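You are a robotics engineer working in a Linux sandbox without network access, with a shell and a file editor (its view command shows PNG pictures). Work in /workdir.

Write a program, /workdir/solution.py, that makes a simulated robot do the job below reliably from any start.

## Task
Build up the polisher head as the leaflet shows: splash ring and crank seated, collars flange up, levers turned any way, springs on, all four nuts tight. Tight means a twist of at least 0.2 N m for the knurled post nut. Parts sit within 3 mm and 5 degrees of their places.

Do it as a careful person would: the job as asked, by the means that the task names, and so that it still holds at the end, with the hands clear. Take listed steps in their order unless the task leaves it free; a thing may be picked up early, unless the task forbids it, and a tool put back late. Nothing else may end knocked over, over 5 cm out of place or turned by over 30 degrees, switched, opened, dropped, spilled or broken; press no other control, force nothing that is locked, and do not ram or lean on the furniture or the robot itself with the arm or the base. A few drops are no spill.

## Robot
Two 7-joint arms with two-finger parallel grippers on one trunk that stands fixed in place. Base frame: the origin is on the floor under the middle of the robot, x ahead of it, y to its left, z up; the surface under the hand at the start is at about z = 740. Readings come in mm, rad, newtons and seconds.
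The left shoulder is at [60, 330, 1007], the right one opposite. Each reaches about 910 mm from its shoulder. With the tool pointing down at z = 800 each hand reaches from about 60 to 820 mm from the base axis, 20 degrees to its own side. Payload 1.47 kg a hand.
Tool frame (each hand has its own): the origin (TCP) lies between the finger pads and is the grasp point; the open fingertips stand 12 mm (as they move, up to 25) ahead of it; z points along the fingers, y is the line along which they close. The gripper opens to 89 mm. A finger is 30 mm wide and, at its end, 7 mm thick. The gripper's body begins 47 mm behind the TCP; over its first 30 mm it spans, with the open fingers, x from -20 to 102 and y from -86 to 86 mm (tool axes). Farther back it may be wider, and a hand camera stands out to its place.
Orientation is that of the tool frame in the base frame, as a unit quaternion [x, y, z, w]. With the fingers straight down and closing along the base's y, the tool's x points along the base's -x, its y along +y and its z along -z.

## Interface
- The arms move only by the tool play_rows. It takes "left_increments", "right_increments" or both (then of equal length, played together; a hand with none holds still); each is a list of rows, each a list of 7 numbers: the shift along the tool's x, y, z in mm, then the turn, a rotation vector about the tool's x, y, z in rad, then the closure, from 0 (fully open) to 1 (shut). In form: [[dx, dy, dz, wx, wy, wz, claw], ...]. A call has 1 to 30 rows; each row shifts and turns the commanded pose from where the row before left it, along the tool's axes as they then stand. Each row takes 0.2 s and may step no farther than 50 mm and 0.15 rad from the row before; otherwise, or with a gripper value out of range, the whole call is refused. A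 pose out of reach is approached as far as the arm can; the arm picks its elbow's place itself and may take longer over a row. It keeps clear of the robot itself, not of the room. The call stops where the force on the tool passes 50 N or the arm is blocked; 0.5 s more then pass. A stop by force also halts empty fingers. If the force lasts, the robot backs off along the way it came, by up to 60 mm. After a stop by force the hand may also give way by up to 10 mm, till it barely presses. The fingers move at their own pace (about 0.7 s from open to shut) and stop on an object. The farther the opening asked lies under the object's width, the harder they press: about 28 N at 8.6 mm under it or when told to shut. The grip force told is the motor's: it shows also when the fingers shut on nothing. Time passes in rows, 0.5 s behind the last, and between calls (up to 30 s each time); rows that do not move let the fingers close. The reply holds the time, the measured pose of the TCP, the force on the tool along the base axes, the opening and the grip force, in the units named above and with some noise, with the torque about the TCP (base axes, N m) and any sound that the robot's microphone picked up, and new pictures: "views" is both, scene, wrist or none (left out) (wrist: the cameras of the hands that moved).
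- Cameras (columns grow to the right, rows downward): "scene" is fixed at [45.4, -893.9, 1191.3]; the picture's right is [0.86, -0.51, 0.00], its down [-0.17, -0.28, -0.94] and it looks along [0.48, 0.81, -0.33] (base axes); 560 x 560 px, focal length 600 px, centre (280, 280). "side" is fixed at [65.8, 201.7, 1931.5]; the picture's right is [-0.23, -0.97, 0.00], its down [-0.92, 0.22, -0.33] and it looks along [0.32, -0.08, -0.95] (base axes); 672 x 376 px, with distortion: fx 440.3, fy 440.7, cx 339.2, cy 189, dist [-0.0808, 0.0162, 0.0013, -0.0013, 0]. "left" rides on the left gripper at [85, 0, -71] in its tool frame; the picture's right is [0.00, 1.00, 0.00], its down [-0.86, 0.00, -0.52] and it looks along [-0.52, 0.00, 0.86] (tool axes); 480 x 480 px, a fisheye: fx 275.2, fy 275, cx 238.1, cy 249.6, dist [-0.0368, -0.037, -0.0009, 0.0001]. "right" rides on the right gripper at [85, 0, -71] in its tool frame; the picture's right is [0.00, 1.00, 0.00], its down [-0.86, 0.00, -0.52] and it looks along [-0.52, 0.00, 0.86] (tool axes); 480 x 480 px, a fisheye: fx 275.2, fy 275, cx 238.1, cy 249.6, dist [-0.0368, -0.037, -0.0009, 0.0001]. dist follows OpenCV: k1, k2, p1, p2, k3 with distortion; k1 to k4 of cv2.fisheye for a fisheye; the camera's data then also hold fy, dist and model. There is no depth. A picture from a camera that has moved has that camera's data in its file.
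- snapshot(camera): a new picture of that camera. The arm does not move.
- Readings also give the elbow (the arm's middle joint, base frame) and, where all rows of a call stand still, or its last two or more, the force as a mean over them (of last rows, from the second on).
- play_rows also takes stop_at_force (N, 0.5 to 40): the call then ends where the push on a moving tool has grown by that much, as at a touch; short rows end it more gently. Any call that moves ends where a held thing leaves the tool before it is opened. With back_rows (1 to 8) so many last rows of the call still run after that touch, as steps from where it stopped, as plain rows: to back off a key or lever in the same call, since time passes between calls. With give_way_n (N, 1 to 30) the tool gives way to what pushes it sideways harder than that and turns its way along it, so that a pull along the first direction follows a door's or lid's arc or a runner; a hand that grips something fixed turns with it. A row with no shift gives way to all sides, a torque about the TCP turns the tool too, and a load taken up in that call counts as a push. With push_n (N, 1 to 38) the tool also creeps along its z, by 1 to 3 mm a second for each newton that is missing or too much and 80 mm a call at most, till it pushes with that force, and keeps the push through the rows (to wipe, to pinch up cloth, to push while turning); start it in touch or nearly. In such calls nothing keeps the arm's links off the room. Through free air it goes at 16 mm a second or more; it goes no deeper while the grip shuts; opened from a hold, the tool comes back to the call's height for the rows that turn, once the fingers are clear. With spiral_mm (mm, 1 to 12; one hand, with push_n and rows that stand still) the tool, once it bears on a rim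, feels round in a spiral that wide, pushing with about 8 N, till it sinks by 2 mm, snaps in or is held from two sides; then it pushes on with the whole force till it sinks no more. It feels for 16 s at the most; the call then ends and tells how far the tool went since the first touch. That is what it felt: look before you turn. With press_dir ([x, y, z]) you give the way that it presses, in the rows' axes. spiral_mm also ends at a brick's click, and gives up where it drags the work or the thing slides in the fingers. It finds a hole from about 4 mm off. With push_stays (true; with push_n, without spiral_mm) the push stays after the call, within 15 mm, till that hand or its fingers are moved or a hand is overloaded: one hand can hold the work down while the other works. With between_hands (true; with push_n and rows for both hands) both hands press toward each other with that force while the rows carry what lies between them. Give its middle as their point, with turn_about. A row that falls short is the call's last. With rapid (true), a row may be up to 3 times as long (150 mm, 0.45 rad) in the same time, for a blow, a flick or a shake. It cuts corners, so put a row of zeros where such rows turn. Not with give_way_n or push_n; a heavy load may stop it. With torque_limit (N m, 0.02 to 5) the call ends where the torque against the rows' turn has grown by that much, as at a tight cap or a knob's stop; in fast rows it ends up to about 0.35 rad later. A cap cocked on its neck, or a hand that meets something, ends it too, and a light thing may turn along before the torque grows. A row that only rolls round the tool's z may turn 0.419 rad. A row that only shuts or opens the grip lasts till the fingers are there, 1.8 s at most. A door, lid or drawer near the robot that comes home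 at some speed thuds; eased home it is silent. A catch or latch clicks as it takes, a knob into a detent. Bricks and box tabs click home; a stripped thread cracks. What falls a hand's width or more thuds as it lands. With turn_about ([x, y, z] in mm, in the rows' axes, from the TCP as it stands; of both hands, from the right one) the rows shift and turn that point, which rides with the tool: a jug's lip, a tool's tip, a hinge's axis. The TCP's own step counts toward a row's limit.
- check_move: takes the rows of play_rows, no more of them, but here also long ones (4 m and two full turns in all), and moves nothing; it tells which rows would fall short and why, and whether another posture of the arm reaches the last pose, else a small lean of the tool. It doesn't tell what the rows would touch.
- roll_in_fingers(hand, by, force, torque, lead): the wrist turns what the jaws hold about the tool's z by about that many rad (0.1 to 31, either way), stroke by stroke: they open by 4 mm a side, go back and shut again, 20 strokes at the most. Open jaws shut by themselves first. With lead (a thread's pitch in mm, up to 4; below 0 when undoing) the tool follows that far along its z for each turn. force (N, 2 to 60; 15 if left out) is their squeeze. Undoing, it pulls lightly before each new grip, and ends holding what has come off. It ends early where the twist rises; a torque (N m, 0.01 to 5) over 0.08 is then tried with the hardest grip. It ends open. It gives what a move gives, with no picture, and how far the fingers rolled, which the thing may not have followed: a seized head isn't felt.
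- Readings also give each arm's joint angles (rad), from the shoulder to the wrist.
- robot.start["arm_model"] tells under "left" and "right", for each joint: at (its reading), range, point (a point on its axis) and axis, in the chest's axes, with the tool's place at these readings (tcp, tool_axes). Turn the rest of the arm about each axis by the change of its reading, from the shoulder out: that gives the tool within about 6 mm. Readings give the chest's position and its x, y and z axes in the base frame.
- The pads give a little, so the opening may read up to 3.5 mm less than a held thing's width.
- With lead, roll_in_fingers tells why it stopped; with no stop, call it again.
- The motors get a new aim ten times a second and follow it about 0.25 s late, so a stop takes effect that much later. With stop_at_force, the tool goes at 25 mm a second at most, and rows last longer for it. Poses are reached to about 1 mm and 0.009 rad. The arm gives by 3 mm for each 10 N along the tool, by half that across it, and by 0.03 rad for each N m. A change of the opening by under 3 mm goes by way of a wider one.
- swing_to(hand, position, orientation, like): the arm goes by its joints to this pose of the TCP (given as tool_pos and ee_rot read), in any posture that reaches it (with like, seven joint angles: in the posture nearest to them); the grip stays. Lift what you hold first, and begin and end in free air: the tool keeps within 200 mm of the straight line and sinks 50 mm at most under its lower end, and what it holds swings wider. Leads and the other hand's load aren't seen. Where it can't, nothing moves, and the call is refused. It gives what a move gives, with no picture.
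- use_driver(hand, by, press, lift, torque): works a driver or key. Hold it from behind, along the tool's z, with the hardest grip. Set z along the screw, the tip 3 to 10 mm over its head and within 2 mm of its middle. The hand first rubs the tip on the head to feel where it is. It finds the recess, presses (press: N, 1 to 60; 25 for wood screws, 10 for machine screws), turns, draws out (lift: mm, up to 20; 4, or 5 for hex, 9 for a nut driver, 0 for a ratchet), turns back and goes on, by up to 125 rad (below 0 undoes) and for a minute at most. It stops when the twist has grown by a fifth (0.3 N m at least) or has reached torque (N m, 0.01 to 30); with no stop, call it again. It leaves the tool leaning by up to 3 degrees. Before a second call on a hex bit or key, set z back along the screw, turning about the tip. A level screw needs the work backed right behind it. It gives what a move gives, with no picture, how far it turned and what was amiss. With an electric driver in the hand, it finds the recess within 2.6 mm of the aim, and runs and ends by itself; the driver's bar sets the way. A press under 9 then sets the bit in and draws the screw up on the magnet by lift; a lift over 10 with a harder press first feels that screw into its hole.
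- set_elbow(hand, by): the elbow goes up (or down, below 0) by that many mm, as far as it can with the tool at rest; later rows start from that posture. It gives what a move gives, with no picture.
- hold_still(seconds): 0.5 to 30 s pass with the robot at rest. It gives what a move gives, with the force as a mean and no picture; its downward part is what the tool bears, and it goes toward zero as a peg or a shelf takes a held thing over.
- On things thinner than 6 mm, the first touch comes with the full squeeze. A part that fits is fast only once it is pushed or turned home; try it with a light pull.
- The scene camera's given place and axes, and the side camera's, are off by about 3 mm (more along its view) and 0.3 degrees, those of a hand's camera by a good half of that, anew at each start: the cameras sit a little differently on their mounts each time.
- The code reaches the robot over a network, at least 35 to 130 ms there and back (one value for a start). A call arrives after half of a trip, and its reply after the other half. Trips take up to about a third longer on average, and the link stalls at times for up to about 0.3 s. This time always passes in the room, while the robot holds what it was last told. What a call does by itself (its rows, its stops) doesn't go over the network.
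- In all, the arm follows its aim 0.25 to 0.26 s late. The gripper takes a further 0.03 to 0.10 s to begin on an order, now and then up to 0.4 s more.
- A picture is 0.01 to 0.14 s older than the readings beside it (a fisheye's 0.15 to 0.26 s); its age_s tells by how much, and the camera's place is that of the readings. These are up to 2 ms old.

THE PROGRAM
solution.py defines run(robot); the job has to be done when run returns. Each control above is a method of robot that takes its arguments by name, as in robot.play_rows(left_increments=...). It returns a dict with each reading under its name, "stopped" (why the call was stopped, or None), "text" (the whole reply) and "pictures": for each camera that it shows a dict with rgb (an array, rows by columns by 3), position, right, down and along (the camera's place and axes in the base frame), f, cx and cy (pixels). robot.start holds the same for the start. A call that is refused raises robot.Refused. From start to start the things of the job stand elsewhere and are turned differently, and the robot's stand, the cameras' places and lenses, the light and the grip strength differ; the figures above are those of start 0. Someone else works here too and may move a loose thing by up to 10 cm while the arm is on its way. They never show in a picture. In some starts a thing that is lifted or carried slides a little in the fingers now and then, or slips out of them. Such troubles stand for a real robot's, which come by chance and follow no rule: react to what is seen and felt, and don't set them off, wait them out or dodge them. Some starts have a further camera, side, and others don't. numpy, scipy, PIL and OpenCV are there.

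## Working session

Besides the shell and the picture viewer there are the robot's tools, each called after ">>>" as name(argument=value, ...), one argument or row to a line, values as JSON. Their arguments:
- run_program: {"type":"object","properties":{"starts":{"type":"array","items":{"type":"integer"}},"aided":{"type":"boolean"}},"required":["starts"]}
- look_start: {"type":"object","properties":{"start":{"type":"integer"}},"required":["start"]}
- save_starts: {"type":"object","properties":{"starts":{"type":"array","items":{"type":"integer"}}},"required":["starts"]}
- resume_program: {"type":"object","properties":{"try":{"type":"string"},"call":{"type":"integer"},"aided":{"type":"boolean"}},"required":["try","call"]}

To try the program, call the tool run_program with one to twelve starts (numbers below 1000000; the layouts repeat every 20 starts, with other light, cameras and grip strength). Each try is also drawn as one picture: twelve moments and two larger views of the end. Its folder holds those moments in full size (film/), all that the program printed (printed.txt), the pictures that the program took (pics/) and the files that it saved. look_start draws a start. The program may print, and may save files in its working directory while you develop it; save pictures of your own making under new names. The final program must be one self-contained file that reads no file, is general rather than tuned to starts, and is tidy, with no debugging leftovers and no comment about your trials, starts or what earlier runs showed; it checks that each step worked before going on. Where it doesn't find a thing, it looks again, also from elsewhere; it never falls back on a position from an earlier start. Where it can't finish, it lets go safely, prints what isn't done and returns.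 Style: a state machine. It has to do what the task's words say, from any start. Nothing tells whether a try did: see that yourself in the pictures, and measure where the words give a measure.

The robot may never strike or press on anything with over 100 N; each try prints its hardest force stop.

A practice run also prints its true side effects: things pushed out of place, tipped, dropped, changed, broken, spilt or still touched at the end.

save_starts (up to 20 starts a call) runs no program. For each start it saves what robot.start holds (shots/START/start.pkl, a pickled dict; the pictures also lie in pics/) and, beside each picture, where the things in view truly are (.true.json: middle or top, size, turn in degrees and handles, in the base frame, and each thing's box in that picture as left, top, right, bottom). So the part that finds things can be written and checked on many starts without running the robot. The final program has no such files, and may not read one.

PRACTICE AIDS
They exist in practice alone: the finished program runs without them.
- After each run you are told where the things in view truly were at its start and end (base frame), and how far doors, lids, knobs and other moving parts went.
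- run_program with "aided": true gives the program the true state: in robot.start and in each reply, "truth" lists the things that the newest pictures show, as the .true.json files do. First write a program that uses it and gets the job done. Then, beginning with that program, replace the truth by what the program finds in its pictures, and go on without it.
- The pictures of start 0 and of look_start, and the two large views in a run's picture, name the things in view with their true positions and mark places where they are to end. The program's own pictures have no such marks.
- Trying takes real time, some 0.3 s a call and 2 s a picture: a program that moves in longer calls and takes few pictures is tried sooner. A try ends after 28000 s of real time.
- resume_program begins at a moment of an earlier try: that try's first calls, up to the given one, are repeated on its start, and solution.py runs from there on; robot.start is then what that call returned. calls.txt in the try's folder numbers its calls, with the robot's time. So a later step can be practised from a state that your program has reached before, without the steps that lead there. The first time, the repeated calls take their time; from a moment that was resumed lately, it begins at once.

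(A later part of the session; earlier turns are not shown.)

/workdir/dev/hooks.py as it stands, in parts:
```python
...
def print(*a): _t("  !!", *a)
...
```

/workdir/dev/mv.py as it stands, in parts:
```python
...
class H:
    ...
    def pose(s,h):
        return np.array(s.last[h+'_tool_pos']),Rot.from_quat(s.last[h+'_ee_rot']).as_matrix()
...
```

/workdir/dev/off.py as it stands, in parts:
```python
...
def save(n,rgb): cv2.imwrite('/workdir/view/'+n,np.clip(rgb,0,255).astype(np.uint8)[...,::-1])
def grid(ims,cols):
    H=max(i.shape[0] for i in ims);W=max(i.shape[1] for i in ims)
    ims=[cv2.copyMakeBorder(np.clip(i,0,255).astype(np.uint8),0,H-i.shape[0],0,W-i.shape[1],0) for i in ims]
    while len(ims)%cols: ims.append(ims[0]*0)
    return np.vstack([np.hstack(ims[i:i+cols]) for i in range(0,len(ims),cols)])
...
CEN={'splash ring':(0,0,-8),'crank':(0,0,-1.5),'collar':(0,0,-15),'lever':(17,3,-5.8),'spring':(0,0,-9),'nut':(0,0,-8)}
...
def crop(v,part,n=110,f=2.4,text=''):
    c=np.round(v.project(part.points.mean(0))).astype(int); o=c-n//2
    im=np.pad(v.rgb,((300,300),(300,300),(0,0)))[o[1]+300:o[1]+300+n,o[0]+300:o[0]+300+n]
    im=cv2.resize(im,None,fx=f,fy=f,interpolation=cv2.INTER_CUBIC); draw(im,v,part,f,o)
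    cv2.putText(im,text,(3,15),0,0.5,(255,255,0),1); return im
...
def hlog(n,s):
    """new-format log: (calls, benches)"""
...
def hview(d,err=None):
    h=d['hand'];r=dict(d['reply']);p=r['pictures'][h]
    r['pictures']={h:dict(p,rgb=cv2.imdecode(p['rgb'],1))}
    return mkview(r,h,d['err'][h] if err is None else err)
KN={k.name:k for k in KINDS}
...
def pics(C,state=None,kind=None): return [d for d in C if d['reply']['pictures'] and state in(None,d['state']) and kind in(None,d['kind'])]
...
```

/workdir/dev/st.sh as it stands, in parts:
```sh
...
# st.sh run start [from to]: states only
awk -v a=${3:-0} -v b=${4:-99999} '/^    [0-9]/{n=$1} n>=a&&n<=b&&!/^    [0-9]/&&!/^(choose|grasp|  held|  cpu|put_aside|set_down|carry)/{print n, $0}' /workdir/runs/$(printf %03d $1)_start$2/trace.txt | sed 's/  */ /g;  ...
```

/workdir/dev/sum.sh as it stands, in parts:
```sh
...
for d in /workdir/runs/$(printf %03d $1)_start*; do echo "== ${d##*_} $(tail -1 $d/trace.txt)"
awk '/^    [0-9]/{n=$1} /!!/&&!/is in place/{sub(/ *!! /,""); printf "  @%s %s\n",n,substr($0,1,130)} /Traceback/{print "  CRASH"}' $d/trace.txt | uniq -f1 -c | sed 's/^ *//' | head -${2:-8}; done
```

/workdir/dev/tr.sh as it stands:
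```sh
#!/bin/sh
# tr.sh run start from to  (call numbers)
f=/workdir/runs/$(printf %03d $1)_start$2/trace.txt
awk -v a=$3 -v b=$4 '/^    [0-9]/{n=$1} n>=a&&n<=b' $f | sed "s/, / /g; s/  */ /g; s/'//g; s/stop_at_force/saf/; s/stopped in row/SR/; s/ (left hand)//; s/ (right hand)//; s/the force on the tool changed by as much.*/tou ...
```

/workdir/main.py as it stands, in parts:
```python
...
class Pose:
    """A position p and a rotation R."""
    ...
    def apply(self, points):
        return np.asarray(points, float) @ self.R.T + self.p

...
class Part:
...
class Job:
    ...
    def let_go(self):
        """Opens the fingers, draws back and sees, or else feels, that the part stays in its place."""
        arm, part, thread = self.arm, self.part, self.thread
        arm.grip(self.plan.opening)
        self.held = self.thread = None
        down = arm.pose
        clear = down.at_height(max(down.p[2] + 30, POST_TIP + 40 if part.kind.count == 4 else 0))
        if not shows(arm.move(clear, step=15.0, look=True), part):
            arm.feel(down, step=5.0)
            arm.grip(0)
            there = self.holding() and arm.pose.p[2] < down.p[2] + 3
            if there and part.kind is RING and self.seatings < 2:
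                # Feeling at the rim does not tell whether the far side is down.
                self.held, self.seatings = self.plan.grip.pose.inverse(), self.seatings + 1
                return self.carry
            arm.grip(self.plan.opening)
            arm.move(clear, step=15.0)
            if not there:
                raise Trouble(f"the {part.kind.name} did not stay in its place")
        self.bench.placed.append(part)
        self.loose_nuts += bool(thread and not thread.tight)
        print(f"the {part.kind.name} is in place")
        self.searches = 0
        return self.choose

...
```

>>> run_program(
  starts=[60,61,62,63,64,65,66,67,69,70,73,75],
  aided=true,
)

```text
start 60: the program ran to its end; ended at 787 s after 369 calls; force stops 0; side effects: head collar was dropped, not set down; head ring was dropped, not set down; head collar was dropped, not set down; head lever was dropped, not set down; head lever was dropped, not set down; head collar was dropped, not set down; picture: runs/024_start60/film.png
truly, at the start (base frame, mm): splash ring middle [459.0, 384.0, 748.0], turned 77.0 degrees; orbit crank middle [526.0, 575.0, 753.0], turned 32.0 degrees; post collar middle [287.0, 389.0, 755.0], turned -12.0 degrees; loose clamp lever middle [699.0, -215.0, 751.0], turned 150.0 degrees; pressure spring middle [324.0, 149.0, 749.0], turned 165.0 degrees; post collar middle [305.0, 206.0, 755.0], turned -178.0 degrees; loose clamp lever middle [304.0, -58.0, 751.0], turned -82.0 degrees; pressure spring middle [287.0, 58.0, 749.0], turned -119.0 degrees; post collar middle [299.0, 453.0, 755.0], turned 6.0 degrees; loose clamp lever middle [394.0, -275.0, 751.0], turned -95.0 degrees; pressure spring middle [623.0, -148.0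, 749.0], turned 5.0 degrees; post collar middle [297.0, 295.0, 755.0], turned -155.0 degrees; loose clamp lever middle [584.0, -432.0, 751.0], turned -35.0 degrees; pressure spring middle [446.0, -139.0, 749.0], turned 173.0 degrees; knurled post nut middle [366.0, -127.0, 748.0], turned 147.0 degrees; knurled post nut middle [484.0, -344.0, 748.0], turned -100.0 degrees
truly, at the end (base frame, mm): splash ring middle [472.0, 71.0, 794.0], turned 41.0 degrees; orbit crank middle [472.0, 70.0, 805.0], turned -88.0 degrees; post collar middle [378.0, -24.0, 801.0], turned -89.0 degrees; loose clamp lever middle [557.0, 150.0, 828.0], turned -135.0 degrees; pressure spring middle [324.0, 149.0, 749.0], turned 165.0 degrees; post collar middle [566.0, -24.0, 801.0], turned -180.0 degrees; loose clamp lever middle [214.0, -53.0, 57.0], turned 80.0 degrees; pressure spring middle [287.0, 58.0, 749.0], turned -119.0 degrees; post collar middle [566.0, 164.0, 801.0], turned -41.0 degrees; loose clamp lever middle [552.0, -15.0, 828.0], turned 134.0 degrees; pressure spring middle [623.0, -148.0, 749.0], turned 5.0 degrees; post collar middle [378.0, 164.0, 801.0], turned -143.0 degrees; loose clamp lever middle [392.0, 155.0, 828.0], turned -44.0 degrees; pressure spring middle [446.0, -139.0, 749.0], turned 173.0 degrees; knurled post nut middle [366.0, -127.0, 748.0], turned 147.0 degrees; knurled post nut middle [484.0, -344.0, 748.0], turned -100.0 degrees

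start 61: the program ran to its end; ended at 1350 s after 690 calls; force stops 0; side effects: head lever was dropped, not set down; head collar was dropped, not set down; head lever was dropped, not set down; head nut was dropped, not set down; head lever was dropped, not set down; picture: runs/024_start61/film.png
truly, at the start (base frame, mm): splash ring middle [590.0, 277.0, 748.0], turned -92.0 degrees; orbit crank middle [418.0, 444.0, 753.0], turned 144.0 degrees; post collar middle [402.0, 341.0, 755.0], turned -157.0 degrees; loose clamp lever middle [691.0, -248.0, 751.0], turned 25.0 degrees; pressure spring middle [369.0, -219.0, 749.0], turned 88.0 degrees; post collar middle [597.0, 475.0, 755.0], turned 34.0 degrees; loose clamp lever middle [352.0, -36.0, 751.0], turned -81.0 degrees; pressure spring middle [354.0, -117.0, 749.0], turned 60.0 degrees; post collar middle [372.0, 219.0, 755.0], turned -5.0 degrees; loose clamp lever middle [486.0, -414.0, 751.0], turned 21.0 degrees; pressure spring middle [681.0, -28.0, 749.0], turned 16.0 degrees; post collar middle [464.0, 267.0, 755.0], turned -85.0 degrees; loose clamp lever middle [498.0, -311.0, 751.0], turned 155.0 degrees; pressure spring middle [453.0, -235.0, 749.0], turned -108.0 degrees; knurled post nut middle [375.0, -411.0, 748.0], turned 61.0 degrees; knurled post nut middle [368.0, 90.0, 748.0], turned -79.0 degrees
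truly, at the end (base frame, mm): splash ring middle [522.0, 19.0, 794.0], turned -119.0 degrees; orbit crank middle [522.0, 20.0, 805.0], turned -90.0 degrees; post collar middle [616.0, -74.0, 801.0], turned 159.0 degrees; loose clamp lever middle [610.0, 98.0, 828.0], turned -125.0 degrees; pressure spring middle [616.0, 114.0, 844.0], turned 137.0 degrees; post collar middle [428.0, 114.0, 801.0], turned 100.0 degrees; loose clamp lever middle [442.0, 105.0, 828.0], turned -44.0 degrees; pressure spring middle [615.0, -74.0, 844.0], turned 54.0 degrees; post collar middle [428.0, -74.0, 801.0], turned -30.0 degrees; loose clamp lever middle [433.0, -58.0, 828.0], turned 60.0 degrees; pressure spring middle [428.0, -73.0, 844.0], turned 24.0 degrees; post collar middle [616.0, 114.0, 801.0], turned -99.0 degrees; loose clamp lever middle [602.0, -65.0, 828.0], turned 135.0 degrees; pressure spring middle [428.0, 114.0, 844.0], turned 143.0 degrees; knurled post nut middle [428.0, 114.0, 868.0], turned 88.0 degrees; knurled post nut middle [616.0, 114.0, 868.0], turned 144.0 degrees

start 62: the program ran to its end; ended at 1604 s after 734 calls; force stops 0; side effects: head collar was dropped, not set down; head nut was dropped, not set down; head collar was dropped, not set down; head lever was dropped, not set down; head lever was dropped, not set down; head ring was dropped, not set down; picture: runs/024_start62/film.png
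truly, at the start (base frame, mm): splash ring middle [534.0, 346.0, 748.0], turned 5.0 degrees; orbit crank middle [356.0, 363.0, 753.0], turned 39.0 degrees; post collar middle [357.0, 230.0, 755.0], turned 59.0 degrees; loose clamp lever middle [649.0, -41.0, 751.0], turned -91.0 degrees; pressure spring middle [572.0, -92.0, 749.0], turned 111.0 degrees; post collar middle [295.0, 137.0, 755.0], turned 176.0 degrees; loose clamp lever middle [544.0, -182.0, 764.0], turned -2.0 degrees; pressure spring middle [286.0, -66.0, 749.0], turned -16.0 degrees; post collar middle [429.0, 541.0, 755.0], turned -75.0 degrees; loose clamp lever middle [673.0, -273.0, 751.0], turned 160.0 degrees; pressure spring middle [445.0, -81.0, 749.0], turned -78.0 degrees; post collar middle [506.0, 575.0, 755.0], turned 88.0 degrees; loose clamp lever middle [743.0, -369.0, 751.0], turned -91.0 degrees; pressure spring middle [357.0, -89.0, 749.0], turned -62.0 degrees; knurled post nut middle [388.0, -434.0, 748.0], turned 115.0 degrees; knurled post nut middle [459.0, -307.0, 748.0], turned -95.0 degrees
truly, at the end (base frame, mm): splash ring middle [472.0, 71.0, 794.0], turned -24.0 degrees; orbit crank middle [472.0, 70.0, 805.0], turned -87.0 degrees; post collar middle [566.0, -24.0, 801.0], turned 44.0 degrees; loose clamp lever middle [552.0, -15.0, 828.0], turned 133.0 degrees; pressure spring middle [566.0, 164.0, 844.0], turned 154.0 degrees; post collar middle [378.0, -24.0, 801.0], turned 40.0 degrees; loose clamp lever middle [558.0, 150.0, 828.0], turned -134.0 degrees; pressure spring middle [378.0, 164.0, 844.0], turned 14.0 degrees; post collar middle [566.0, 164.0, 801.0], turned -116.0 degrees; loose clamp lever middle [379.0, -8.0, 828.0], turned 75.0 degrees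; pressure spring middle [565.0, -24.0, 844.0], turned -80.0 degrees; post collar middle [378.0, 164.0, 801.0], turned 52.0 degrees; loose clamp lever middle [392.0, 155.0, 828.0], turned -45.0 degrees; pressure spring middle [378.0, -24.0, 844.0], turned -76.0 degrees; knurled post nut middle [566.0, 164.0, 861.0], turned 36.0 degrees; knurled post nut middle [566.0, -24.0, 868.0], turned -102.0 degrees

start 63: the program ran to its end; ended at 1067 s after 491 calls; force stops 0; side effects: head collar was dropped, not set down; head ring was dropped, not set down; head collar was dropped, not set down; head lever was dropped, not set down; head collar was dropped, not set down; head lever was dropped, not set down; picture: runs/024_start63/film.png
truly, at the start (base frame, mm): splash ring middle [543.0, 270.0, 748.0], turned -171.0 degrees; orbit crank middle [391.0, 274.0, 753.0], turned -88.0 degrees; post collar middle [291.0, 380.0, 755.0], turned 169.0 degrees; loose clamp lever middle [375.0, -185.0, 751.0], turned 177.0 degrees; pressure spring middle [395.0, -379.0, 749.0], turned 98.0 degrees; post collar middle [313.0, 214.0, 755.0], turned -160.0 degrees; loose clamp lever middle [317.0, -413.0, 751.0], turned -30.0 degrees; pressure spring middle [653.0, -150.0, 749.0], turned -95.0 degrees; post collar middle [576.0, 484.0, 755.0], turned -29.0 degrees; loose clamp lever middle [515.0, -319.0, 763.0], turned 4.0 degrees; pressure spring middle [749.0, -391.0, 749.0], turned 20.0 degrees; post collar middle [492.0, 499.0, 755.0], turned 6.0 degrees; loose clamp lever middle [389.0, -566.0, 751.0], turned -90.0 degrees; pressure spring middle [480.0, -479.0, 749.0], turned 21.0 degrees; knurled post nut middle [575.0, -204.0, 748.0], turned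 138.0 degrees; knurled post nut middle [621.0, -272.0, 748.0], turned -165.0 degrees
truly, at the end (base frame, mm): splash ring middle [472.0, -29.0, 794.0], turned 144.0 degrees; orbit crank middle [472.0, -30.0, 805.0], turned -89.0 degrees; post collar middle [378.0, -124.0, 801.0], turned 122.0 degrees; loose clamp lever middle [398.0, -198.0, 751.0], turned -177.0 degrees; pressure spring middle [395.0, -379.0, 749.0], turned 98.0 degrees; post collar middle [566.0, -124.0, 801.0], turned 140.0 degrees; loose clamp lever middle [561.0, 48.0, 828.0], turned -122.0 degrees; pressure spring middle [653.0, -150.0, 749.0], turned -95.0 degrees; post collar middle [566.0, 64.0, 801.0], turned -77.0 degrees; loose clamp lever middle [552.0, -116.0, 828.0], turned 136.0 degrees; pressure spring middle [749.0, -391.0, 749.0], turned 20.0 degrees; post collar middle [378.0, 64.0, 801.0], turned -11.0 degrees; loose clamp lever middle [395.0, 63.0, 828.0], turned -15.0 degrees; pressure spring middle [480.0, -479.0, 749.0], turned 21.0 degrees; knurled post nut middle [575.0, -204.0, 748.0], turned 138.0 degrees; knurled post nut middle [621.0, -272.0, 748.0], turned -165.0 degrees

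start 64: the program ran to its end; ended at 1042 s after 408 calls; force stops 0; side effects: head ring was dropped, not set down; head collar was dropped, not set down; head lever was dropped, not set down; head collar was dropped, not set down; picture: runs/024_start64/film.png
truly, at the start (base frame, mm): splash ring middle [699.0, 220.0, 748.0], turned -66.0 degrees; orbit crank middle [640.0, 453.0, 753.0], turned -51.0 degrees; post collar middle [369.0, 19.0, 755.0], turned -98.0 degrees; loose clamp lever middle [675.0, -356.0, 751.0], turned 38.0 degrees; pressure spring middle [415.0, -216.0, 749.0], turned 109.0 degrees; post collar middle [386.0, 128.0, 755.0], turned -103.0 degrees; loose clamp lever middle [647.0, -225.0, 751.0], turned 70.0 degrees; pressure spring middle [392.0, -468.0, 749.0], turned -19.0 degrees; post collar middle [390.0, 335.0, 755.0], turned -2.0 degrees; loose clamp lever middle [594.0, -515.0, 751.0], turned 61.0 degrees; pressure spring middle [684.0, -512.0, 749.0], turned -40.0 degrees; post collar middle [490.0, 210.0, 755.0], turned -27.0 degrees; loose clamp lever middle [385.0, -352.0, 751.0], turned -102.0 degrees; pressure spring middle [494.0, -231.0, 749.0], turned 122.0 degrees; knurled post nut middle [372.0, -220.0, 748.0], turned -174.0 degrees; knurled post nut middle [365.0, -114.0, 748.0], turned -6.0 degrees
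truly, at the end (base frame, mm): splash ring middle [523.0, -30.0, 794.0], turned -32.0 degrees; orbit crank middle [522.0, -30.0, 805.0], turned -89.0 degrees; post collar middle [616.0, -124.0, 801.0], turned -121.0 degrees; loose clamp lever middle [601.0, -117.0, 828.0], turned 140.0 degrees; pressure spring middle [415.0, -216.0, 749.0], turned 109.0 degrees; post collar middle [616.0, 64.0, 801.0], turned -102.0 degrees; loose clamp lever middle [676.0, -242.0, 754.0], turned 30.0 degrees; pressure spring middle [392.0, -468.0, 749.0], turned -19.0 degrees; post collar middle [428.0, -124.0, 801.0], turned -47.0 degrees; loose clamp lever middle [611.0, 48.0, 828.0], turned -121.0 degrees; pressure spring middle [684.0, -512.0, 749.0], turned -40.0 degrees; post collar middle [428.0, 64.0, 801.0], turned -162.0 degrees; loose clamp lever middle [536.0, -164.0, 754.0], turned 14.0 degrees; pressure spring middle [494.0, -231.0, 749.0], turned 122.0 degrees; knurled post nut middle [372.0, -220.0, 748.0], turned -174.0 degrees; knurled post nut middle [365.0, -114.0, 748.0], turned -6.0 degrees

start 65: the program ran to its end; ended at 1408 s after 676 calls; force stops 0; side effects: head lever was dropped, not set down; head collar was dropped, not set down; head nut was dropped, not set down; head crank was dropped, not set down; head ring was dropped, not set down; head nut was dropped, not set down; picture: runs/024_start65/film.png
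truly, at the start (base frame, mm): splash ring middle [630.0, 217.0, 748.0], turned 162.0 degrees; orbit crank middle [325.0, 469.0, 753.0], turned 155.0 degrees; post collar middle [331.0, 203.0, 755.0], turned -155.0 degrees; loose clamp lever middle [543.0, -259.0, 751.0], turned 170.0 degrees; pressure spring middle [596.0, 71.0, 749.0], turned 80.0 degrees; post collar middle [243.0, 179.0, 755.0], turned 54.0 degrees; loose clamp lever middle [558.0, -341.0, 751.0], turned 60.0 degrees; pressure spring middle [607.0, -164.0, 749.0], turned -78.0 degrees; post collar middle [370.0, 342.0, 755.0], turned -153.0 degrees; loose clamp lever middle [237.0, -401.0, 751.0], turned -93.0 degrees; pressure spring middle [343.0, -233.0, 749.0], turned 148.0 degrees; post collar middle [346.0, 130.0, 755.0], turned -88.0 degrees; loose clamp lever middle [362.0, -397.0, 751.0], turned -152.0 degrees; pressure spring middle [344.0, -462.0, 749.0], turned 57.0 degrees; knurled post nut middle [269.0, 111.0, 748.0], turned -122.0 degrees; knurled post nut middle [249.0, 20.0, 748.0], turned 111.0 degrees
truly, at the end (base frame, mm): splash ring middle [423.0, -30.0, 794.0], turned 121.0 degrees; orbit crank middle [422.0, -30.0, 805.0], turned -90.0 degrees; post collar middle [328.0, -124.0, 801.0], turned -114.0 degrees; loose clamp lever middle [507.0, 50.0, 828.0], turned -137.0 degrees; pressure spring middle [516.0, -124.0, 844.0], turned 61.0 degrees; post collar middle [328.0, 64.0, 801.0], turned 45.0 degrees; loose clamp lever middle [502.0, -116.0, 828.0], turned 137.0 degrees; pressure spring middle [328.0, -124.0, 844.0], turned -1.0 degrees; post collar middle [516.0, 64.0, 801.0], turned 177.0 degrees; loose clamp lever middle [342.0, 55.0, 828.0], turned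 -46.0 degrees; pressure spring middle [329.0, 64.0, 844.0], turned 147.0 degrees; post collar middle [516.0, -124.0, 801.0], turned -129.0 degrees; loose clamp lever middle [337.0, -110.0, 828.0], turned 44.0 degrees; pressure spring middle [516.0, 64.0, 844.0], turned 118.0 degrees; knurled post nut middle [516.0, -124.0, 861.0], turned -70.0 degrees; knurled post nut middle [328.0, -124.0, 868.0], turned 84.0 degrees

start 66: the program ran to its end; ended at 292 s after 119 calls; force stops 0; side effects: none; picture: runs/024_start66/film.png
truly, at the start (base frame, mm): splash ring middle [549.0, 475.0, 748.0], turned 91.0 degrees; orbit crank middle [350.0, 627.0, 753.0], turned -167.0 degrees; post collar middle [267.0, 479.0, 755.0], turned -72.0 degrees; loose clamp lever middle [259.0, 43.0, 751.0], turned -74.0 degrees; pressure spring middle [239.0, -27.0, 749.0], turned 167.0 degrees; post collar middle [545.0, 681.0, 755.0], turned 7.0 degrees; loose clamp lever middle [494.0, -32.0, 764.0], turned -2.0 degrees; pressure spring middle [375.0, -111.0, 749.0], turned 138.0 degrees; post collar middle [414.0, 519.0, 755.0], turned 0.0 degrees; loose clamp lever middle [464.0, -271.0, 751.0], turned 80.0 degrees; pressure spring middle [414.0, 71.0, 749.0], turned 4.0 degrees; post collar middle [490.0, 616.0, 755.0], turned -124.0 degrees; loose clamp lever middle [573.0, -268.0, 751.0], turned 143.0 degrees; pressure spring middle [250.0, -103.0, 749.0], turned -107.0 degrees; knurled post nut middle [608.0, 197.0, 748.0], turned 101.0 degrees; knurled post nut middle [336.0, 51.0, 748.0], turned 55.0 degrees
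truly, at the end (base frame, mm): splash ring middle [423.0, 219.0, 794.0], turned 62.0 degrees; orbit crank middle [679.0, -7.0, 752.0], turned -62.0 degrees; post collar middle [267.0, 479.0, 755.0], turned -72.0 degrees; loose clamp lever middle [259.0, 43.0, 751.0], turned -74.0 degrees; pressure spring middle [239.0, -27.0, 749.0], turned 167.0 degrees; post collar middle [545.0, 681.0, 755.0], turned 7.0 degrees; loose clamp lever middle [468.0, -50.0, 764.0], turned -133.0 degrees; pressure spring middle [375.0, -111.0, 749.0], turned 138.0 degrees; post collar middle [434.0, 522.0, 755.0], turned -2.0 degrees; loose clamp lever middle [464.0, -271.0, 751.0], turned 80.0 degrees; pressure spring middle [414.0, 71.0, 749.0], turned 4.0 degrees; post collar middle [490.0, 616.0, 755.0], turned -124.0 degrees; loose clamp lever middle [573.0, -268.0, 751.0], turned 143.0 degrees; pressure spring middle [250.0, -103.0, 749.0], turned -107.0 degrees; knurled post nut middle [608.0, 197.0, 748.0], turned 101.0 degrees; knurled post nut middle [336.0, 51.0, 748.0], turned 55.0 degrees

start 67: the program ran to its end; ended at 557 s after 472 calls; force stops 0; side effects: none; picture: runs/024_start67/film.png
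truly, at the start (base frame, mm): splash ring middle [558.0, 240.0, 748.0], turned -8.0 degrees; orbit crank middle [537.0, 402.0, 753.0], turned -112.0 degrees; post collar middle [354.0, 277.0, 755.0], turned 129.0 degrees; loose clamp lever middle [334.0, -284.0, 751.0], turned 136.0 degrees; pressure spring middle [268.0, -284.0, 749.0], turned -100.0 degrees; post collar middle [270.0, 286.0, 755.0], turned -88.0 degrees; loose clamp lever middle [347.0, -513.0, 751.0], turned 75.0 degrees; pressure spring middle [277.0, -82.0, 749.0], turned 176.0 degrees; post collar middle [286.0, 353.0, 755.0], turned 138.0 degrees; loose clamp lever middle [521.0, -263.0, 757.0], turned 3.0 degrees; pressure spring middle [599.0, -273.0, 749.0], turned 141.0 degrees; post collar middle [246.0, 464.0, 755.0], turned 67.0 degrees; loose clamp lever middle [574.0, -405.0, 751.0], turned 147.0 degrees; pressure spring middle [386.0, -182.0, 749.0], turned -29.0 degrees; knurled post nut middle [245.0, -217.0, 748.0], turned 98.0 degrees; knurled post nut middle [332.0, -180.0, 748.0], turned -122.0 degrees
truly, at the end (base frame, mm): splash ring middle [421.0, -30.0, 794.0], turned -53.0 degrees; orbit crank middle [422.0, -30.0, 805.0], turned -89.0 degrees; post collar middle [516.0, -124.0, 801.0], turned 97.0 degrees; loose clamp lever middle [334.0, -284.0, 751.0], turned 136.0 degrees; pressure spring middle [268.0, -284.0, 749.0], turned -100.0 degrees; post collar middle [236.0, 288.0, 754.0], turned -92.0 degrees; loose clamp lever middle [347.0, -513.0, 751.0], turned 75.0 degrees; pressure spring middle [277.0, -82.0, 749.0], turned 176.0 degrees; post collar middle [431.0, -166.0, 754.0], turned 47.0 degrees; loose clamp lever middle [521.0, -263.0, 757.0],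 turned 3.0 degrees; pressure spring middle [599.0, -273.0, 749.0], turned 141.0 degrees; post collar middle [516.0, 64.0, 801.0], turned 7.0 degrees; loose clamp lever middle [574.0, -405.0, 751.0], turned 147.0 degrees; pressure spring middle [386.0, -182.0, 749.0], turned -29.0 degrees; knurled post nut middle [245.0, -217.0, 748.0], turned 98.0 degrees; knurled post nut middle [332.0, -180.0, 748.0], turned -122.0 degrees

start 69: the program ran to its end; ended at 1167 s after 533 calls; force stops 0; side effects: head lever was dropped, not set down; head collar was dropped, not set down; head collar was dropped, not set down; head collar was dropped, not set down; head ring was dropped, not set down; head lever was dropped, not set down; picture: runs/024_start69/film.png
truly, at the start (base frame, mm): splash ring middle [573.0, 252.0, 748.0], turned -80.0 degrees; orbit crank middle [417.0, 427.0, 753.0], turned -29.0 degrees; post collar middle [420.0, -202.0, 755.0], turned -47.0 degrees; loose clamp lever middle [466.0, -336.0, 751.0], turned 45.0 degrees; pressure spring middle [340.0, -288.0, 749.0], turned -98.0 degrees; post collar middle [290.0, -48.0, 755.0], turned -92.0 degrees; loose clamp lever middle [420.0, -471.0, 751.0], turned 122.0 degrees; pressure spring middle [696.0, -317.0, 749.0], turned -35.0 degrees; post collar middle [333.0, 407.0, 755.0], turned 60.0 degrees; loose clamp lever middle [737.0, -442.0, 751.0], turned -115.0 degrees; pressure spring middle [304.0, -430.0, 749.0], turned -41.0 degrees; post collar middle [368.0, 188.0, 755.0], turned -128.0 degrees; loose clamp lever middle [652.0, -437.0, 751.0], turned 85.0 degrees; pressure spring middle [359.0, -213.0, 749.0], turned 100.0 degrees; knurled post nut middle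 [666.0, -152.0, 748.0], turned -154.0 degrees; knurled post nut middle [417.0, -570.0, 748.0], turned 27.0 degrees
truly, at the end (base frame, mm): splash ring middle [472.0, -31.0, 794.0], turned -130.0 degrees; orbit crank middle [472.0, -30.0, 805.0], turned -90.0 degrees; post collar middle [378.0, -124.0, 801.0], turned -64.0 degrees; loose clamp lever middle [552.0, -115.0, 828.0], turned 135.0 degrees; pressure spring middle [379.0, -124.0, 844.0], turned -91.0 degrees; post collar middle [378.0, 64.0, 801.0], turned 57.0 degrees; loose clamp lever middle [383.0, -108.0, 828.0], turned 59.0 degrees; pressure spring middle [600.0, -43.0, 750.0], turned -9.0 degrees; post collar middle [566.0, -125.0, 801.0], turned 13.0 degrees; loose clamp lever middle [392.0, 55.0, 828.0], turned -46.0 degrees; pressure spring middle [565.0, -124.0, 844.0], turned 6.0 degrees; post collar middle [566.0, 64.0, 801.0], turned -143.0 degrees; loose clamp lever middle [557.0, 50.0, 828.0], turned -136.0 degrees; pressure spring middle [566.0, 63.0, 845.0], turned 114.0 degrees; knurled post nut middle [666.0, -152.0, 748.0], turned -154.0 degrees; knurled post nut middle [417.0, -570.0, 748.0], turned 27.0 degrees

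start 70: the program ran to its end; ended at 439 s after 186 calls; force stops 0; side effects: none; picture: runs/024_start70/film.png
truly, at the start (base frame, mm): splash ring middle [496.0, 218.0, 748.0], turned -101.0 degrees; orbit crank middle [303.0, 302.0, 753.0], turned -98.0 degrees; post collar middle [262.0, 112.0, 755.0], turned -45.0 degrees; loose clamp lever middle [566.0, -456.0, 751.0], turned -27.0 degrees; pressure spring middle [587.0, -85.0, 749.0], turned -142.0 degrees; post collar middle [268.0, -32.0, 755.0], turned -114.0 degrees; loose clamp lever middle [410.0, -276.0, 754.0], turned -126.0 degrees; pressure spring middle [581.0, -300.0, 749.0], turned 115.0 degrees; post collar middle [251.0, 212.0, 755.0], turned 74.0 degrees; loose clamp lever middle [500.0, -190.0, 760.0], turned -173.0 degrees; pressure spring middle [513.0, -302.0, 749.0], turned 15.0 degrees; post collar middle [605.0, 420.0, 755.0], turned 129.0 degrees; loose clamp lever middle [258.0, -486.0, 751.0], turned -91.0 degrees; pressure spring middle [371.0, -477.0, 749.0], turned -101.0 degrees; knurled post nut middle [430.0, -383.0, 748.0], turned -14.0 degrees; knurled post nut middle [309.0, -239.0, 748.0], turned 56.0 degrees
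truly, at the end (base frame, mm): splash ring middle [422.0, -31.0, 794.0], turned -115.0 degrees; orbit crank middle [422.0, -30.0, 805.0], turned -90.0 degrees; post collar middle [516.0, -124.0, 801.0], turned -38.0 degrees; loose clamp lever middle [566.0, -456.0, 751.0], turned -27.0 degrees; pressure spring middle [587.0, -85.0, 749.0], turned -142.0 degrees; post collar middle [284.0, -126.0, 754.0], turned 163.0 degrees; loose clamp lever middle [410.0, -276.0, 754.0], turned -126.0 degrees; pressure spring middle [581.0, -300.0, 749.0], turned 115.0 degrees; post collar middle [516.0, 63.0, 801.0], turned 75.0 degrees; loose clamp lever middle [500.0, -190.0, 760.0], turned -173.0 degrees; pressure spring middle [513.0, -302.0, 749.0], turned 15.0 degrees; post collar middle [328.0, 63.0, 801.0], turned -124.0 degrees; loose clamp lever middle [258.0, -486.0, 751.0], turned -91.0 degrees; pressure spring middle [371.0, -477.0, 749.0], turned -101.0 degrees; knurled post nut middle [430.0, -383.0, 748.0], turned -14.0 degrees; knurled post nut middle [309.0, -239.0, 748.0], turned 56.0 degrees

start 73: the program ran to its end; ended at 1274 s after 516 calls; force stops 0; side effects: head collar was dropped, not set down; head lever was dropped, not set down; head collar was dropped, not set down; head lever was dropped, not set down; picture: runs/024_start73/film.png
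truly, at the start (base frame, mm): splash ring middle [503.0, 364.0, 748.0], turned -4.0 degrees; orbit crank middle [361.0, 564.0, 753.0], turned -118.0 degrees; post collar middle [256.0, 37.0, 755.0], turned -142.0 degrees; loose clamp lever middle [250.0, -127.0, 751.0], turned 71.0 degrees; pressure spring middle [648.0, -159.0, 749.0], turned -168.0 degrees; post collar middle [366.0, 384.0, 755.0], turned -45.0 degrees; loose clamp lever middle [283.0, -267.0, 751.0], turned -111.0 degrees; pressure spring middle [269.0, 109.0, 749.0], turned 16.0 degrees; post collar middle [303.0, 398.0, 755.0], turned 144.0 degrees; loose clamp lever middle [521.0, -127.0, 754.0], turned 76.0 degrees; pressure spring middle [409.0, -333.0, 749.0], turned -89.0 degrees; post collar middle [268.0, 213.0, 755.0], turned 44.0 degrees; loose clamp lever middle [465.0, -256.0, 763.0], turned 1.0 degrees; pressure spring middle [383.0, -33.0, 749.0], turned -59.0 degrees; knurled post nut middle [316.0, -88.0, 748.0], turned 55.0 degrees; knurled post nut middle [389.0, -157.0, 748.0], turned -3.0 degrees
truly, at the end (base frame, mm): splash ring middle [423.0, 120.0, 794.0], turned -47.0 degrees; orbit crank middle [422.0, 120.0, 805.0], turned -90.0 degrees; post collar middle [328.0, 26.0, 801.0], turned -170.0 degrees; loose clamp lever middle [337.0, 40.0, 828.0], turned 45.0 degrees; pressure spring middle [516.0, -209.0, 750.0], turned -57.0 degrees; post collar middle [516.0, 214.0, 801.0], turned -94.0 degrees; loose clamp lever middle [507.0, 200.0, 828.0], turned -136.0 degrees; pressure spring middle [329.0, 214.0, 844.0], turned 15.0 degrees; post collar middle [516.0, 26.0, 801.0], turned 125.0 degrees; loose clamp lever middle [502.0, 35.0, 828.0], turned 134.0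 degrees; pressure spring middle [515.0, 26.0, 844.0], turned -47.0 degrees; post collar middle [328.0, 214.0, 801.0], turned 45.0 degrees; loose clamp lever middle [342.0, 205.0, 828.0], turned -44.0 degrees; pressure spring middle [516.0, 213.0, 845.0], turned 4.0 degrees; knurled post nut middle [318.0, -99.0, 748.0], turned 64.0 degrees; knurled post nut middle [379.0, -156.0, 748.0], turned -35.0 degrees

start 75: the program ran to its end; ended at 789 s after 349 calls; force stops 0; side effects: head collar was dropped, not set down; head lever was dropped, not set down; head collar was dropped, not set down; picture: runs/024_start75/film.png
truly, at the start (base frame, mm): splash ring middle [453.0, 218.0, 748.0], turned -98.0 degrees; orbit crank middle [547.0, 488.0, 753.0], turned -26.0 degrees; post collar middle [496.0, 377.0, 755.0], turned 120.0 degrees; loose clamp lever middle [592.0, -282.0, 751.0], turned -139.0 degrees; pressure spring middle [530.0, -190.0, 749.0], turned 61.0 degrees; post collar middle [329.0, 362.0, 755.0], turned 118.0 degrees; loose clamp lever middle [488.0, -342.0, 763.0], turned -50.0 degrees; pressure spring middle [312.0, -299.0, 749.0], turned -56.0 degrees; post collar middle [291.0, 187.0, 755.0], turned 107.0 degrees; loose clamp lever middle [322.0, -456.0, 751.0], turned -81.0 degrees; pressure spring middle [257.0, -339.0, 749.0], turned 36.0 degrees; post collar middle [383.0, 419.0, 755.0], turned 91.0 degrees; loose clamp lever middle [483.0, -492.0, 754.0], turned -28.0 degrees; pressure spring middle [250.0, -432.0, 749.0], turned 83.0 degrees; knurled post nut middle [268.0, -218.0, 748.0], turned -14.0 degrees; knurled post nut middle [423.0, -432.0, 748.0], turned -94.0 degrees
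truly, at the end (base frame, mm): splash ring middle [423.0, -30.0, 794.0], turned -125.0 degrees; orbit crank middle [422.0, -30.0, 805.0], turned -91.0 degrees; post collar middle [516.0, 64.0, 801.0], turned 91.0 degrees; loose clamp lever middle [502.0, -116.0, 828.0], turned 136.0 degrees; pressure spring middle [530.0, -190.0, 749.0], turned 61.0 degrees; post collar middle [328.0, -124.0, 801.0], turned -4.0 degrees; loose clamp lever middle [358.0, -303.0, 748.0], turned 120.0 degrees; pressure spring middle [312.0, -299.0, 749.0], turned -56.0 degrees; post collar middle [516.0, -124.0, 801.0], turned 90.0 degrees; loose clamp lever middle [507.0, 50.0, 828.0], turned -136.0 degrees; pressure spring middle [257.0, -339.0, 749.0], turned 36.0 degrees; post collar middle [328.0, 64.0, 801.0], turned -26.0 degrees; loose clamp lever middle [342.0, 55.0, 828.0], turned -45.0 degrees; pressure spring middle [250.0, -432.0, 749.0], turned 83.0 degrees; knurled post nut middle [268.0, -218.0, 748.0], turned -14.0 degrees; knurled post nut middle [423.0, -432.0, 748.0], turned -94.0 degrees
```

```bash
cd /workdir; cat > dev/dr.py <<'E'
import sys,glob,re
# dr.py run: per start, messages other than routine ones
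for f in sorted(glob.glob('/workdir/runs/%03d_start*'%int(sys.argv[1]))):
    n=0;out=[];drops=0;last=None
    for l in open(f+'/trace.txt'):
        m=re.match(r'    (\d+) ',l)
        if m: n=int(m[1])
        if l.startswith('Traceback'): out.append('CRASH')
        if '!!' not in l: continue
        l=l.split('!! ')[1].strip()
        if l.startswith('DROP'): drops+=1;last=(n,l);continue
        if 'is in place' in l or 'aim: dropped' in l: continue
        l=re.sub(r'the (left|right) hand did not get to its aim: stopped in row \d+ \((left|right) hand\): ','',l)[:int(sys.argv[2]) if len(sys.argv)>2 else 60]
        if out and out[-1][1]==l: out[-1][2]+=1
        else: out.append([n,l,1])
    print('==',f.split('start')[-1],drops,'drops; last',last)
    for o in out[-12:]: print('   ',*o)
E
python3 dev/dr.py 24
```

```text
== 60 9 drops; last (306, 'DROP lever [ 725.9 -229.5  850. ]')
    175 a collar is not where it seemed to be 1
    208 a collar is not where it was 1
    291 grasp: the fingers closed to 19.1 mm, not on a lever 1
    369 not done: 1 x lever to put on, 4 x spring to put on, 4 x nut 1
== 61 18 drops; last (669, 'DROP nut [ 396.8 -186.7  940. ]')
    186 a collar is not where it was 1
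    369 turn_over: the held thing left the tool; the commanded pose  1
    690 the polisher head is built up 1
== 62 19 drops; last (708, 'DROP nut [ 337.  -257.7  850. ]')
    734 the polisher head is built up 1
== 63 11 drops; last (388, 'DROP lever [ 335.8 -190.8  915. ]')
    153 a collar is not where it seemed to be 1
    395 no way was found to pick up a lever 12
    491 not done: 1 x lever to put on, 4 x spring to put on, 4 x nut 1
== 64 10 drops; last (360, 'DROP lever [ 459.8 -208.9  915. ]')
    332 no way was found to pick up a lever 12
    408 not done: 2 x lever to put on, 4 x spring to put on, 4 x nut 1
== 65 18 drops; last (654, 'DROP nut [264.2  -9.4 915. ]')
    75 turn_over: the right hand did not get hold of the crank 1
    366 carry: the left hand did not get to its aim: left hand out o 1
    676 the polisher head is built up 1
== 66 2 drops; last (47, 'DROP crank [373.9 503.3 890. ]')
    72 turn_over: the right hand did not get hold of the crank 2
    119 not done: 1 x crank to put on, 4 x collar to put on, 4 x lev 1
== 67 3 drops; last (121, 'DROP collar [271.2 286.6 906.6]')
    91 a collar is not where it was 1
    111 a collar is not where it seemed to be 1
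    126 inspect: the left hand did not get to its aim: left hand out 1
    131 recover: the left hand did not get to its aim: left hand out 69
    472 not done: 2 x collar to put on, 4 x lever to put on, 4 x spr 1
== 69 14 drops; last (501, 'DROP spring [ 355.2 -223.3  915. ]')
    217 no way was found to pick up a collar 9
    464 a spring is not where it seemed to be 1
    533 not done: 1 x spring to put on, 4 x nut to put on 1
== 70 3 drops; last (136, 'DROP collar [269.2 -32.  940. ]')
    125 a collar is not where it seemed to be 1
    142 no way was found to pick up a collar 12
    186 not done: 1 x collar to put on, 4 x lever to put on, 4 x spr 1
== 73 12 drops; last (484, 'DROP spring [ 593.6 -323.6  850. ]')
    195 a lever is not where it seemed to be 1
    213 no way was found to pick up a lever 11
    457 a spring is not where it seemed to be 1
    491 no way was found to pick up a spring 12
    516 not done: 1 x spring to put on, 4 x nut to put on 1
== 75 7 drops; last (318, 'DROP lever [ 366.5 -359.3  884.3]')
    182 no way was found to pick up a collar 1
    323 no way was found to pick up a lever 12
    349 not done: 1 x lever to put on, 4 x spring to put on, 4 x nut 1
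```

```bash
cd /workdir/dev; cat > t28.py <<'E'
from off import *
# last inspect views of failing cases
ims=[]
for n,s,k in [tuple(map(int,a.split(','))) for a in sys.argv[1:]]:
    C,B=hlog(n,s);d=[d for d in pics(C) if d['n']<=k and d['kind']][-1];v=hview(d)
    e=next((e for e in C if e['n']>d['n'] and e['part'] and e['kind']==d['kind']),d)
    p=Part(KN[d['kind']],Pose(*e['part']))
    T=[t for t in d['reply'].get('truth',[]) if d['kind'] in t['name']];t=T and min(T,key=lambda t:np.linalg.norm(t['centre']-p.pose.p))
    print(s,d['n'],d['state'],p.pose.apply(CEN[d['kind']]),round(p.pose.tilt),t and (t['centre'],t['tilt'],t['size']))
    ims.append(crop(v,p,200,1.5,f"{s}:{d['n']}"))
save('a.png',grid(ims,4))
E
python3 t28.py 24,63,396 24,64,333 24,64,370 24,69,218 24,70,143 24,73,214 24,73,492 24,75,324
```

```text
63 394 inspect [ 398.29 -198.68  750.44] 13 ([398.0, -198.0, 751.0], 13, [86.0, 30.0, 24.0])
64 333 inspect [ 675.69 -356.12  750.44] 13 ([675.0, -356.0, 751.0], 13, [86.0, 30.0, 24.0])
64 367 approach [ 593.86 -515.78  750.44] 13 ([594.0, -515.0, 751.0], 13, [86.0, 30.0, 24.0])
69 217 inspect [ 443.14 -205.8   755.  ] 0 ([444.0, -207.0, 755.0], 0, [33.0, 31.0, 30.0])
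70 142 inspect [418.05 224.54 755.  ] 0 ([417.0, 225.0, 755.0], 0, [33.0, 31.0, 30.0])
73 213 inspect [ 283.03 -266.94  750.44] 13 ([283.0, -267.0, 751.0], 13, [86.0, 30.0, 24.0])
73 492 inspect [ 514.62 -210.68  750.15] 90 ([516.0, -209.0, 750.0], 90, [21.0, 20.0, 18.0])
75 324 inspect [ 356.88 -301.91  748.67] 108 ([358.0, -303.0, 748.0], 110, [86.0, 30.0, 24.0])
```

View /workdir/view/a.png

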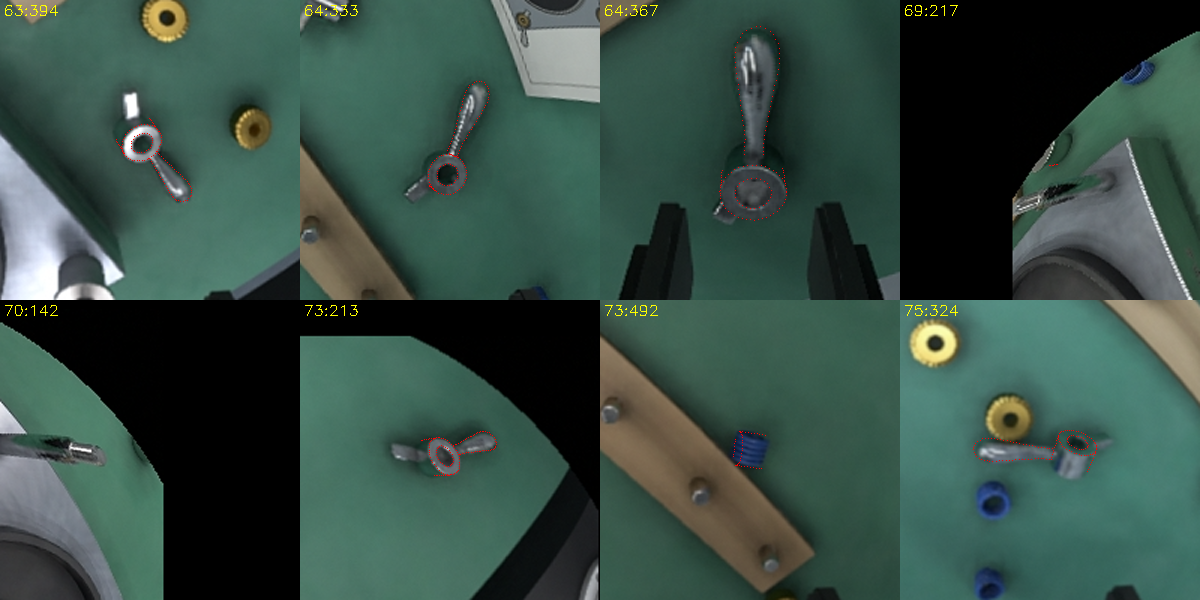

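```bash
cd /workdir; sh dev/tr.sh 24 60 284 335 135 | grep -v "^choose\|held" | head -75
```

```text
 284 575s r n6 [377.1 165.2 906.4] F [-0.6 -0.3 0.1] Tz 0.03 g 37.3 j1 0.5 j2.0 
 !! the lever is in place
inspect 575s lever [ 735.7 -172.1 745.4] tilt 180 yaw -78 f0.0
 285 578s r n14 [677.5 -199.2 904.7] F [-0.7 0.2 -0.4] Tz -0.06 g 88.6 j1 -0.0 j1.7 PIC 
 286 580s r n4 [737.8 -186.5 907.5] F [0.0 0.5 -0.1] Tz -0.02 g 88.6 j1 0.1 j1.7 PIC 
approach 580s lever [ 738.8 -173.5 759. ] tilt 6 yaw -81 f0.0
 288 583s r n8 [739.1 -179.2 807.7] F [0.4 1.2 0.5] Tz 0.06 g 36.4 j1 0.1 j2.0 PIC 
 plan right seat [377.2 -23.4 835. ] tilt 0 open 37.0 square True
grasp 583s lever [ 738.1 -173.2 759. ] tilt 6 yaw -82 f0.0
 289 584s r n2 [738.5 -178.0 807.5] F [-1.0 0.0 0.4] Tz -0.02 g 36.4 j1 0.1 j2.0 
 290 586s r n8 {saf: 6.0} [738.3 -174.3 769.8] F [-0.1 0.1 -0.3] Tz 0.02 g 36.4 j1 0.1 j2.0 
 291 588s r n1 [738.0 -174.2 769.6] F [-1.2 -0.6 1.0] Tz -0.03 g 19.1 j1 0.1 j2.0 
 !! grasp: the fingers closed to 19.1 mm not on a lever
recover 588s lever [ 738.1 -173.2 759. ] tilt 6 yaw -82 f0.0
 292 589s r n3 [738.1 -174.2 769.6] F [0.1 0.5 0.1] Tz 0.01 g 19.1 j1 0.1 j2.0 
 293 590s r n1 [738.0 -174.3 769.4] F [0.1 -0.3 0.7] Tz -0.04 g 36.9 j1 0.1 j2.0 
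 294 591s r n5 [738.1 -178.9 808.7] F [0.5 0.4 -0.1] Tz -0.02 g 36.9 j1 0.0 j2.0 
 295 594s r n12 [737.6 -177.4 930.2] F [-0.1 0.3 0.0] Tz 0.01 g 36.9 j1 0.1 j2.0 
 296 596s r n3 [720.7 -181.0 960.5] F [0.2 -0.4 0.7] Tz -0.01 g 88.9 j1 0.1 j2.1 PIC 
inspect 596s lever [ 735.7 -181.6 759. ] tilt 6 yaw -96 f1.0
 297 597s r n4 [679.7 -175.3 905.1] F [0.1 -0.7 -0.3] Tz 0.01 g 88.9 j1 0.1 j2.2 PIC 
 298 598s r n4 [745.3 -223.5 905.1] F [0.3 0.2 0.1] Tz -0.03 g 88.9 j1 0.1 j2.1 PIC 
approach 598s lever [ 745.4 -181.3 754.6] tilt 91 yaw -104 f1.0
 300 608s r n29 [725.3 -232.1 809.6] F [-0.8 0.7 0.8] Tz 0.0 g 27.6 j1 -0.4 j-1.0 PIC 
 plan right MAT [ 552.1 -464.3 756.5] tilt 90 open 27.5 square False
grasp 608s lever [ 745.1 -181. 754.6] tilt 91 yaw -105 f1.0
 301 609s r n2 [724.2 -230.1 809.0] F [-0.2 0.9 1.1] Tz -0.02 g 27.6 j1 -0.4 j-0.9 
 302 611s r n8 {saf: 6.0} [728.0 -228.3 768.7] F [-0.4 0.0 1.0] Tz -0.03 g 27.6 j1 -0.3 j-0.9 
 303 612s r n1 [727.9 -228.3 768.7] F [1.0 0.2 -0.3] Tz 0.02 g 14.6 j1 -0.3 j-0.9 
 304 613s r n4 [725.9 -229.5 790.7] F [0.2 -0.1 -1.4] Tz -0.03 g 14.6 j1 -0.4 j-0.9 
carry 613s lever [ 745.1 -181. 754.6] tilt 91 yaw -105 f1.0
 305 615s r n5 [712.8 -246.2 848.0] F [-0.5 -0.1 -0.1] Tz 0.01 g 39.8 j1 -0.4 j-0.7 
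 306 616s r n1 [712.2 -246.1 847.5] F [-0.3 -0.4 0.2] Tz 0.03 g 0.3 j1 -0.4 j-0.7 
 !! DROP lever [ 725.9 -229.5 850. ]
 !! carry: the right hand did not get to its aim: dropped
recover 616s lever [ 745.1 -181. 754.6] tilt 91 yaw -105 f1.0
 307 617s r n3 [712.2 -246.1 847.5] F [-0.2 0.2 0.1] Tz 0.0 g 0.3 j1 -0.4 j-0.7 
 308 618s r n1 [712.2 -246.1 847.5] F [0.2 0.0 0.4] Tz 0.02 g 28.1 j1 -0.4 j-0.7 
 309 620s r n4 [709.3 -247.9 873.6] F [0.2 -1.2 -0.5] Tz 0.01 g 28.1 j1 -0.4 j-0.8 
 310 621s r n6 [709.1 -248.1 930.5] F [-0.1 0.1 -0.5] Tz 0.02 g 28.1 j1 -0.4 j-0.8 
 311 622s r n3 [710.4 -246.4 959.2] F [-0.1 0.8 0.2] Tz -0.01 g 88.7 j1 -0.3 j-0.8 PIC 
inspect 622s lever [ 828.3 -322.4 745.4] tilt 180 yaw 170 f0.0
 312 624s r n5 [749.2 -292.6 905.4] F [0.4 -0.3 0.1] Tz 0.01 g 88.7 j1 -0.2 j-0.8 PIC 
 313 626s r n4 [753.1 -344.1 905.3] F [-0.2 0.7 -1.6] Tz 0.03 g 88.7 j1 -0.3 j-0.9 PIC 
approach 626s lever [ 830. -324.7 744.4] tilt 178 yaw 168 f0.0
 315 631s r n15 [774.9 -314.6 810.7] F [-0.9 0.0 -0.4] Tz 0.04 g 27.4 j1 -0.2 j0.4 PIC 
 plan right MAT [ 420. 0. 1000.] tilt 90 open 27.5 square False
grasp 631s lever [ 830.4 -325.3 744.4] tilt 178 yaw 166 f0.0
 316 632s r n2 [776.4 -315.6 811.2] F [-1.0 0.9 0.1] Tz 0.0 g 27.4 j1 -0.2 j0.4 
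 317 634s r n9 {saf: 6.0} [780.7 -313.5 767.5] F [-0.6 0.3 2.2] Tz -0.03 g 27.4 j1 -0.2 j0.4 
 318 635s r n1 [780.4 -314.3 767.2] F [0.4 -0.7 2.2] Tz 0.02 g 15.1 j1 -0.2 j0.4 
 319 637s r n4 [777.0 -313.6 788.5] F [-0.2 -0.2 -1.6] Tz 0.01 g 15.1 j1 -0.2 j0.4 
turn_over 637s lever [ 830.4 -325.3 744.4] tilt 178 yaw 166 f0.0
 320 641s r n18 [330.6 -521.1 1023.1] F [-0.1 0.3 -1.0] Tz -0.02 g 14.6 j1 -1.0 j0.1 
 321 645s r n17 [374.4 -300.3 974.0] F [-0.1 -0.1 -1.1] Tz -0.04 g 14.6 j1 -0.7 j-1.7 
 322 647s r n8 [377.6 -21.2 970.7] F [-1.1 0.2 -1.1] Tz 0.01 g 14.6 j1 -0.2 j-1.7 
 323 653s l n27 [421.6 298.7 997.5] F [0.5 1.2 0.6] Tz 0.0 g 40.0 j1 -0.1 j-1.6 
 324 655s l n8 [418.7 48.5 996.8] F [1.2 0.4 0.6] Tz 0.0 g 40.0 j1 0.3 j-1.5 
 325 657s l n8 {saf: 6.0} [423.4 11.7 997.9] F [0.1 0.2 0.6] Tz 0.01 g 40.0 j1 0.3 j-1.5 
 326 659s l n1 [423.5 11.3 997.8] F [-0.9 0.3 -0.2] Tz -0.05 g 24.6 j1 0.3 j-1.5 
 327 661s r n1 [378.4 -20.7 971.2] F [-1.0 0.6 0.1] Tz -0.01 g 40.0 j1 -0.2 j-1.7 
 328 662s r n5 [372.0 -70.8 965.4] F [0.2 0.5 -0.1] Tz -0.03 g 40.0 j1 -0.3 j-1.7 
 329 666s r n18 [333.4 -522.3 1026.0] F [-1.0 -0.2 0.0] Tz -0.01 g 40.0 j1 -1.0 j0.1 
 330 668s l n5 [422.2 61.5 997.9] F [-0.4 0.7 0.3] Tz 0.0 g 22.9 j1 0.2 j-1.5 
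 331 673s l n18 [333.6 561.1 1023.5] F [0.1 0.5 -0.4] Tz -0.01 g 22.9 j1 -0.5 j0.2 
put_aside 673s lever [ 830.4 -325.3 744.4] tilt 178 yaw 166 f0.0
carry 673s lever [ 830.4 -325.3 744.4] tilt 178 yaw 166 f0.0
 332 680s l n30 [366.1 -224.0 887.1] F [0.2 -1.0 -1.5] Tz -0.02 g 22.9 j1 0.7 j-1.1 
 333 682s l n4 [364.8 -223.9 819.3] F [0.0 -0.3 -0.5] Tz 0.04 g 22.9 j1 0.7 j-1.1 PIC 
set_down 682s lever [ 830.4 -325.3 744.4] tilt 178 yaw 166 f0.0
 334 685s l n10 {saf: 6.0} [364.7 -223.9 773.4] F [0.4 -0.1 -0.3] Tz 0.01 g 22.9 j1 0.7 j-1.1 
 335 686s l n5 {saf: 3.0} [364.5 -223.5 770.1] F [-0.5 0.7 -0.7] Tz 0.01 g 22.9 j1 0.7 j-1.1 SR 5: touch
```

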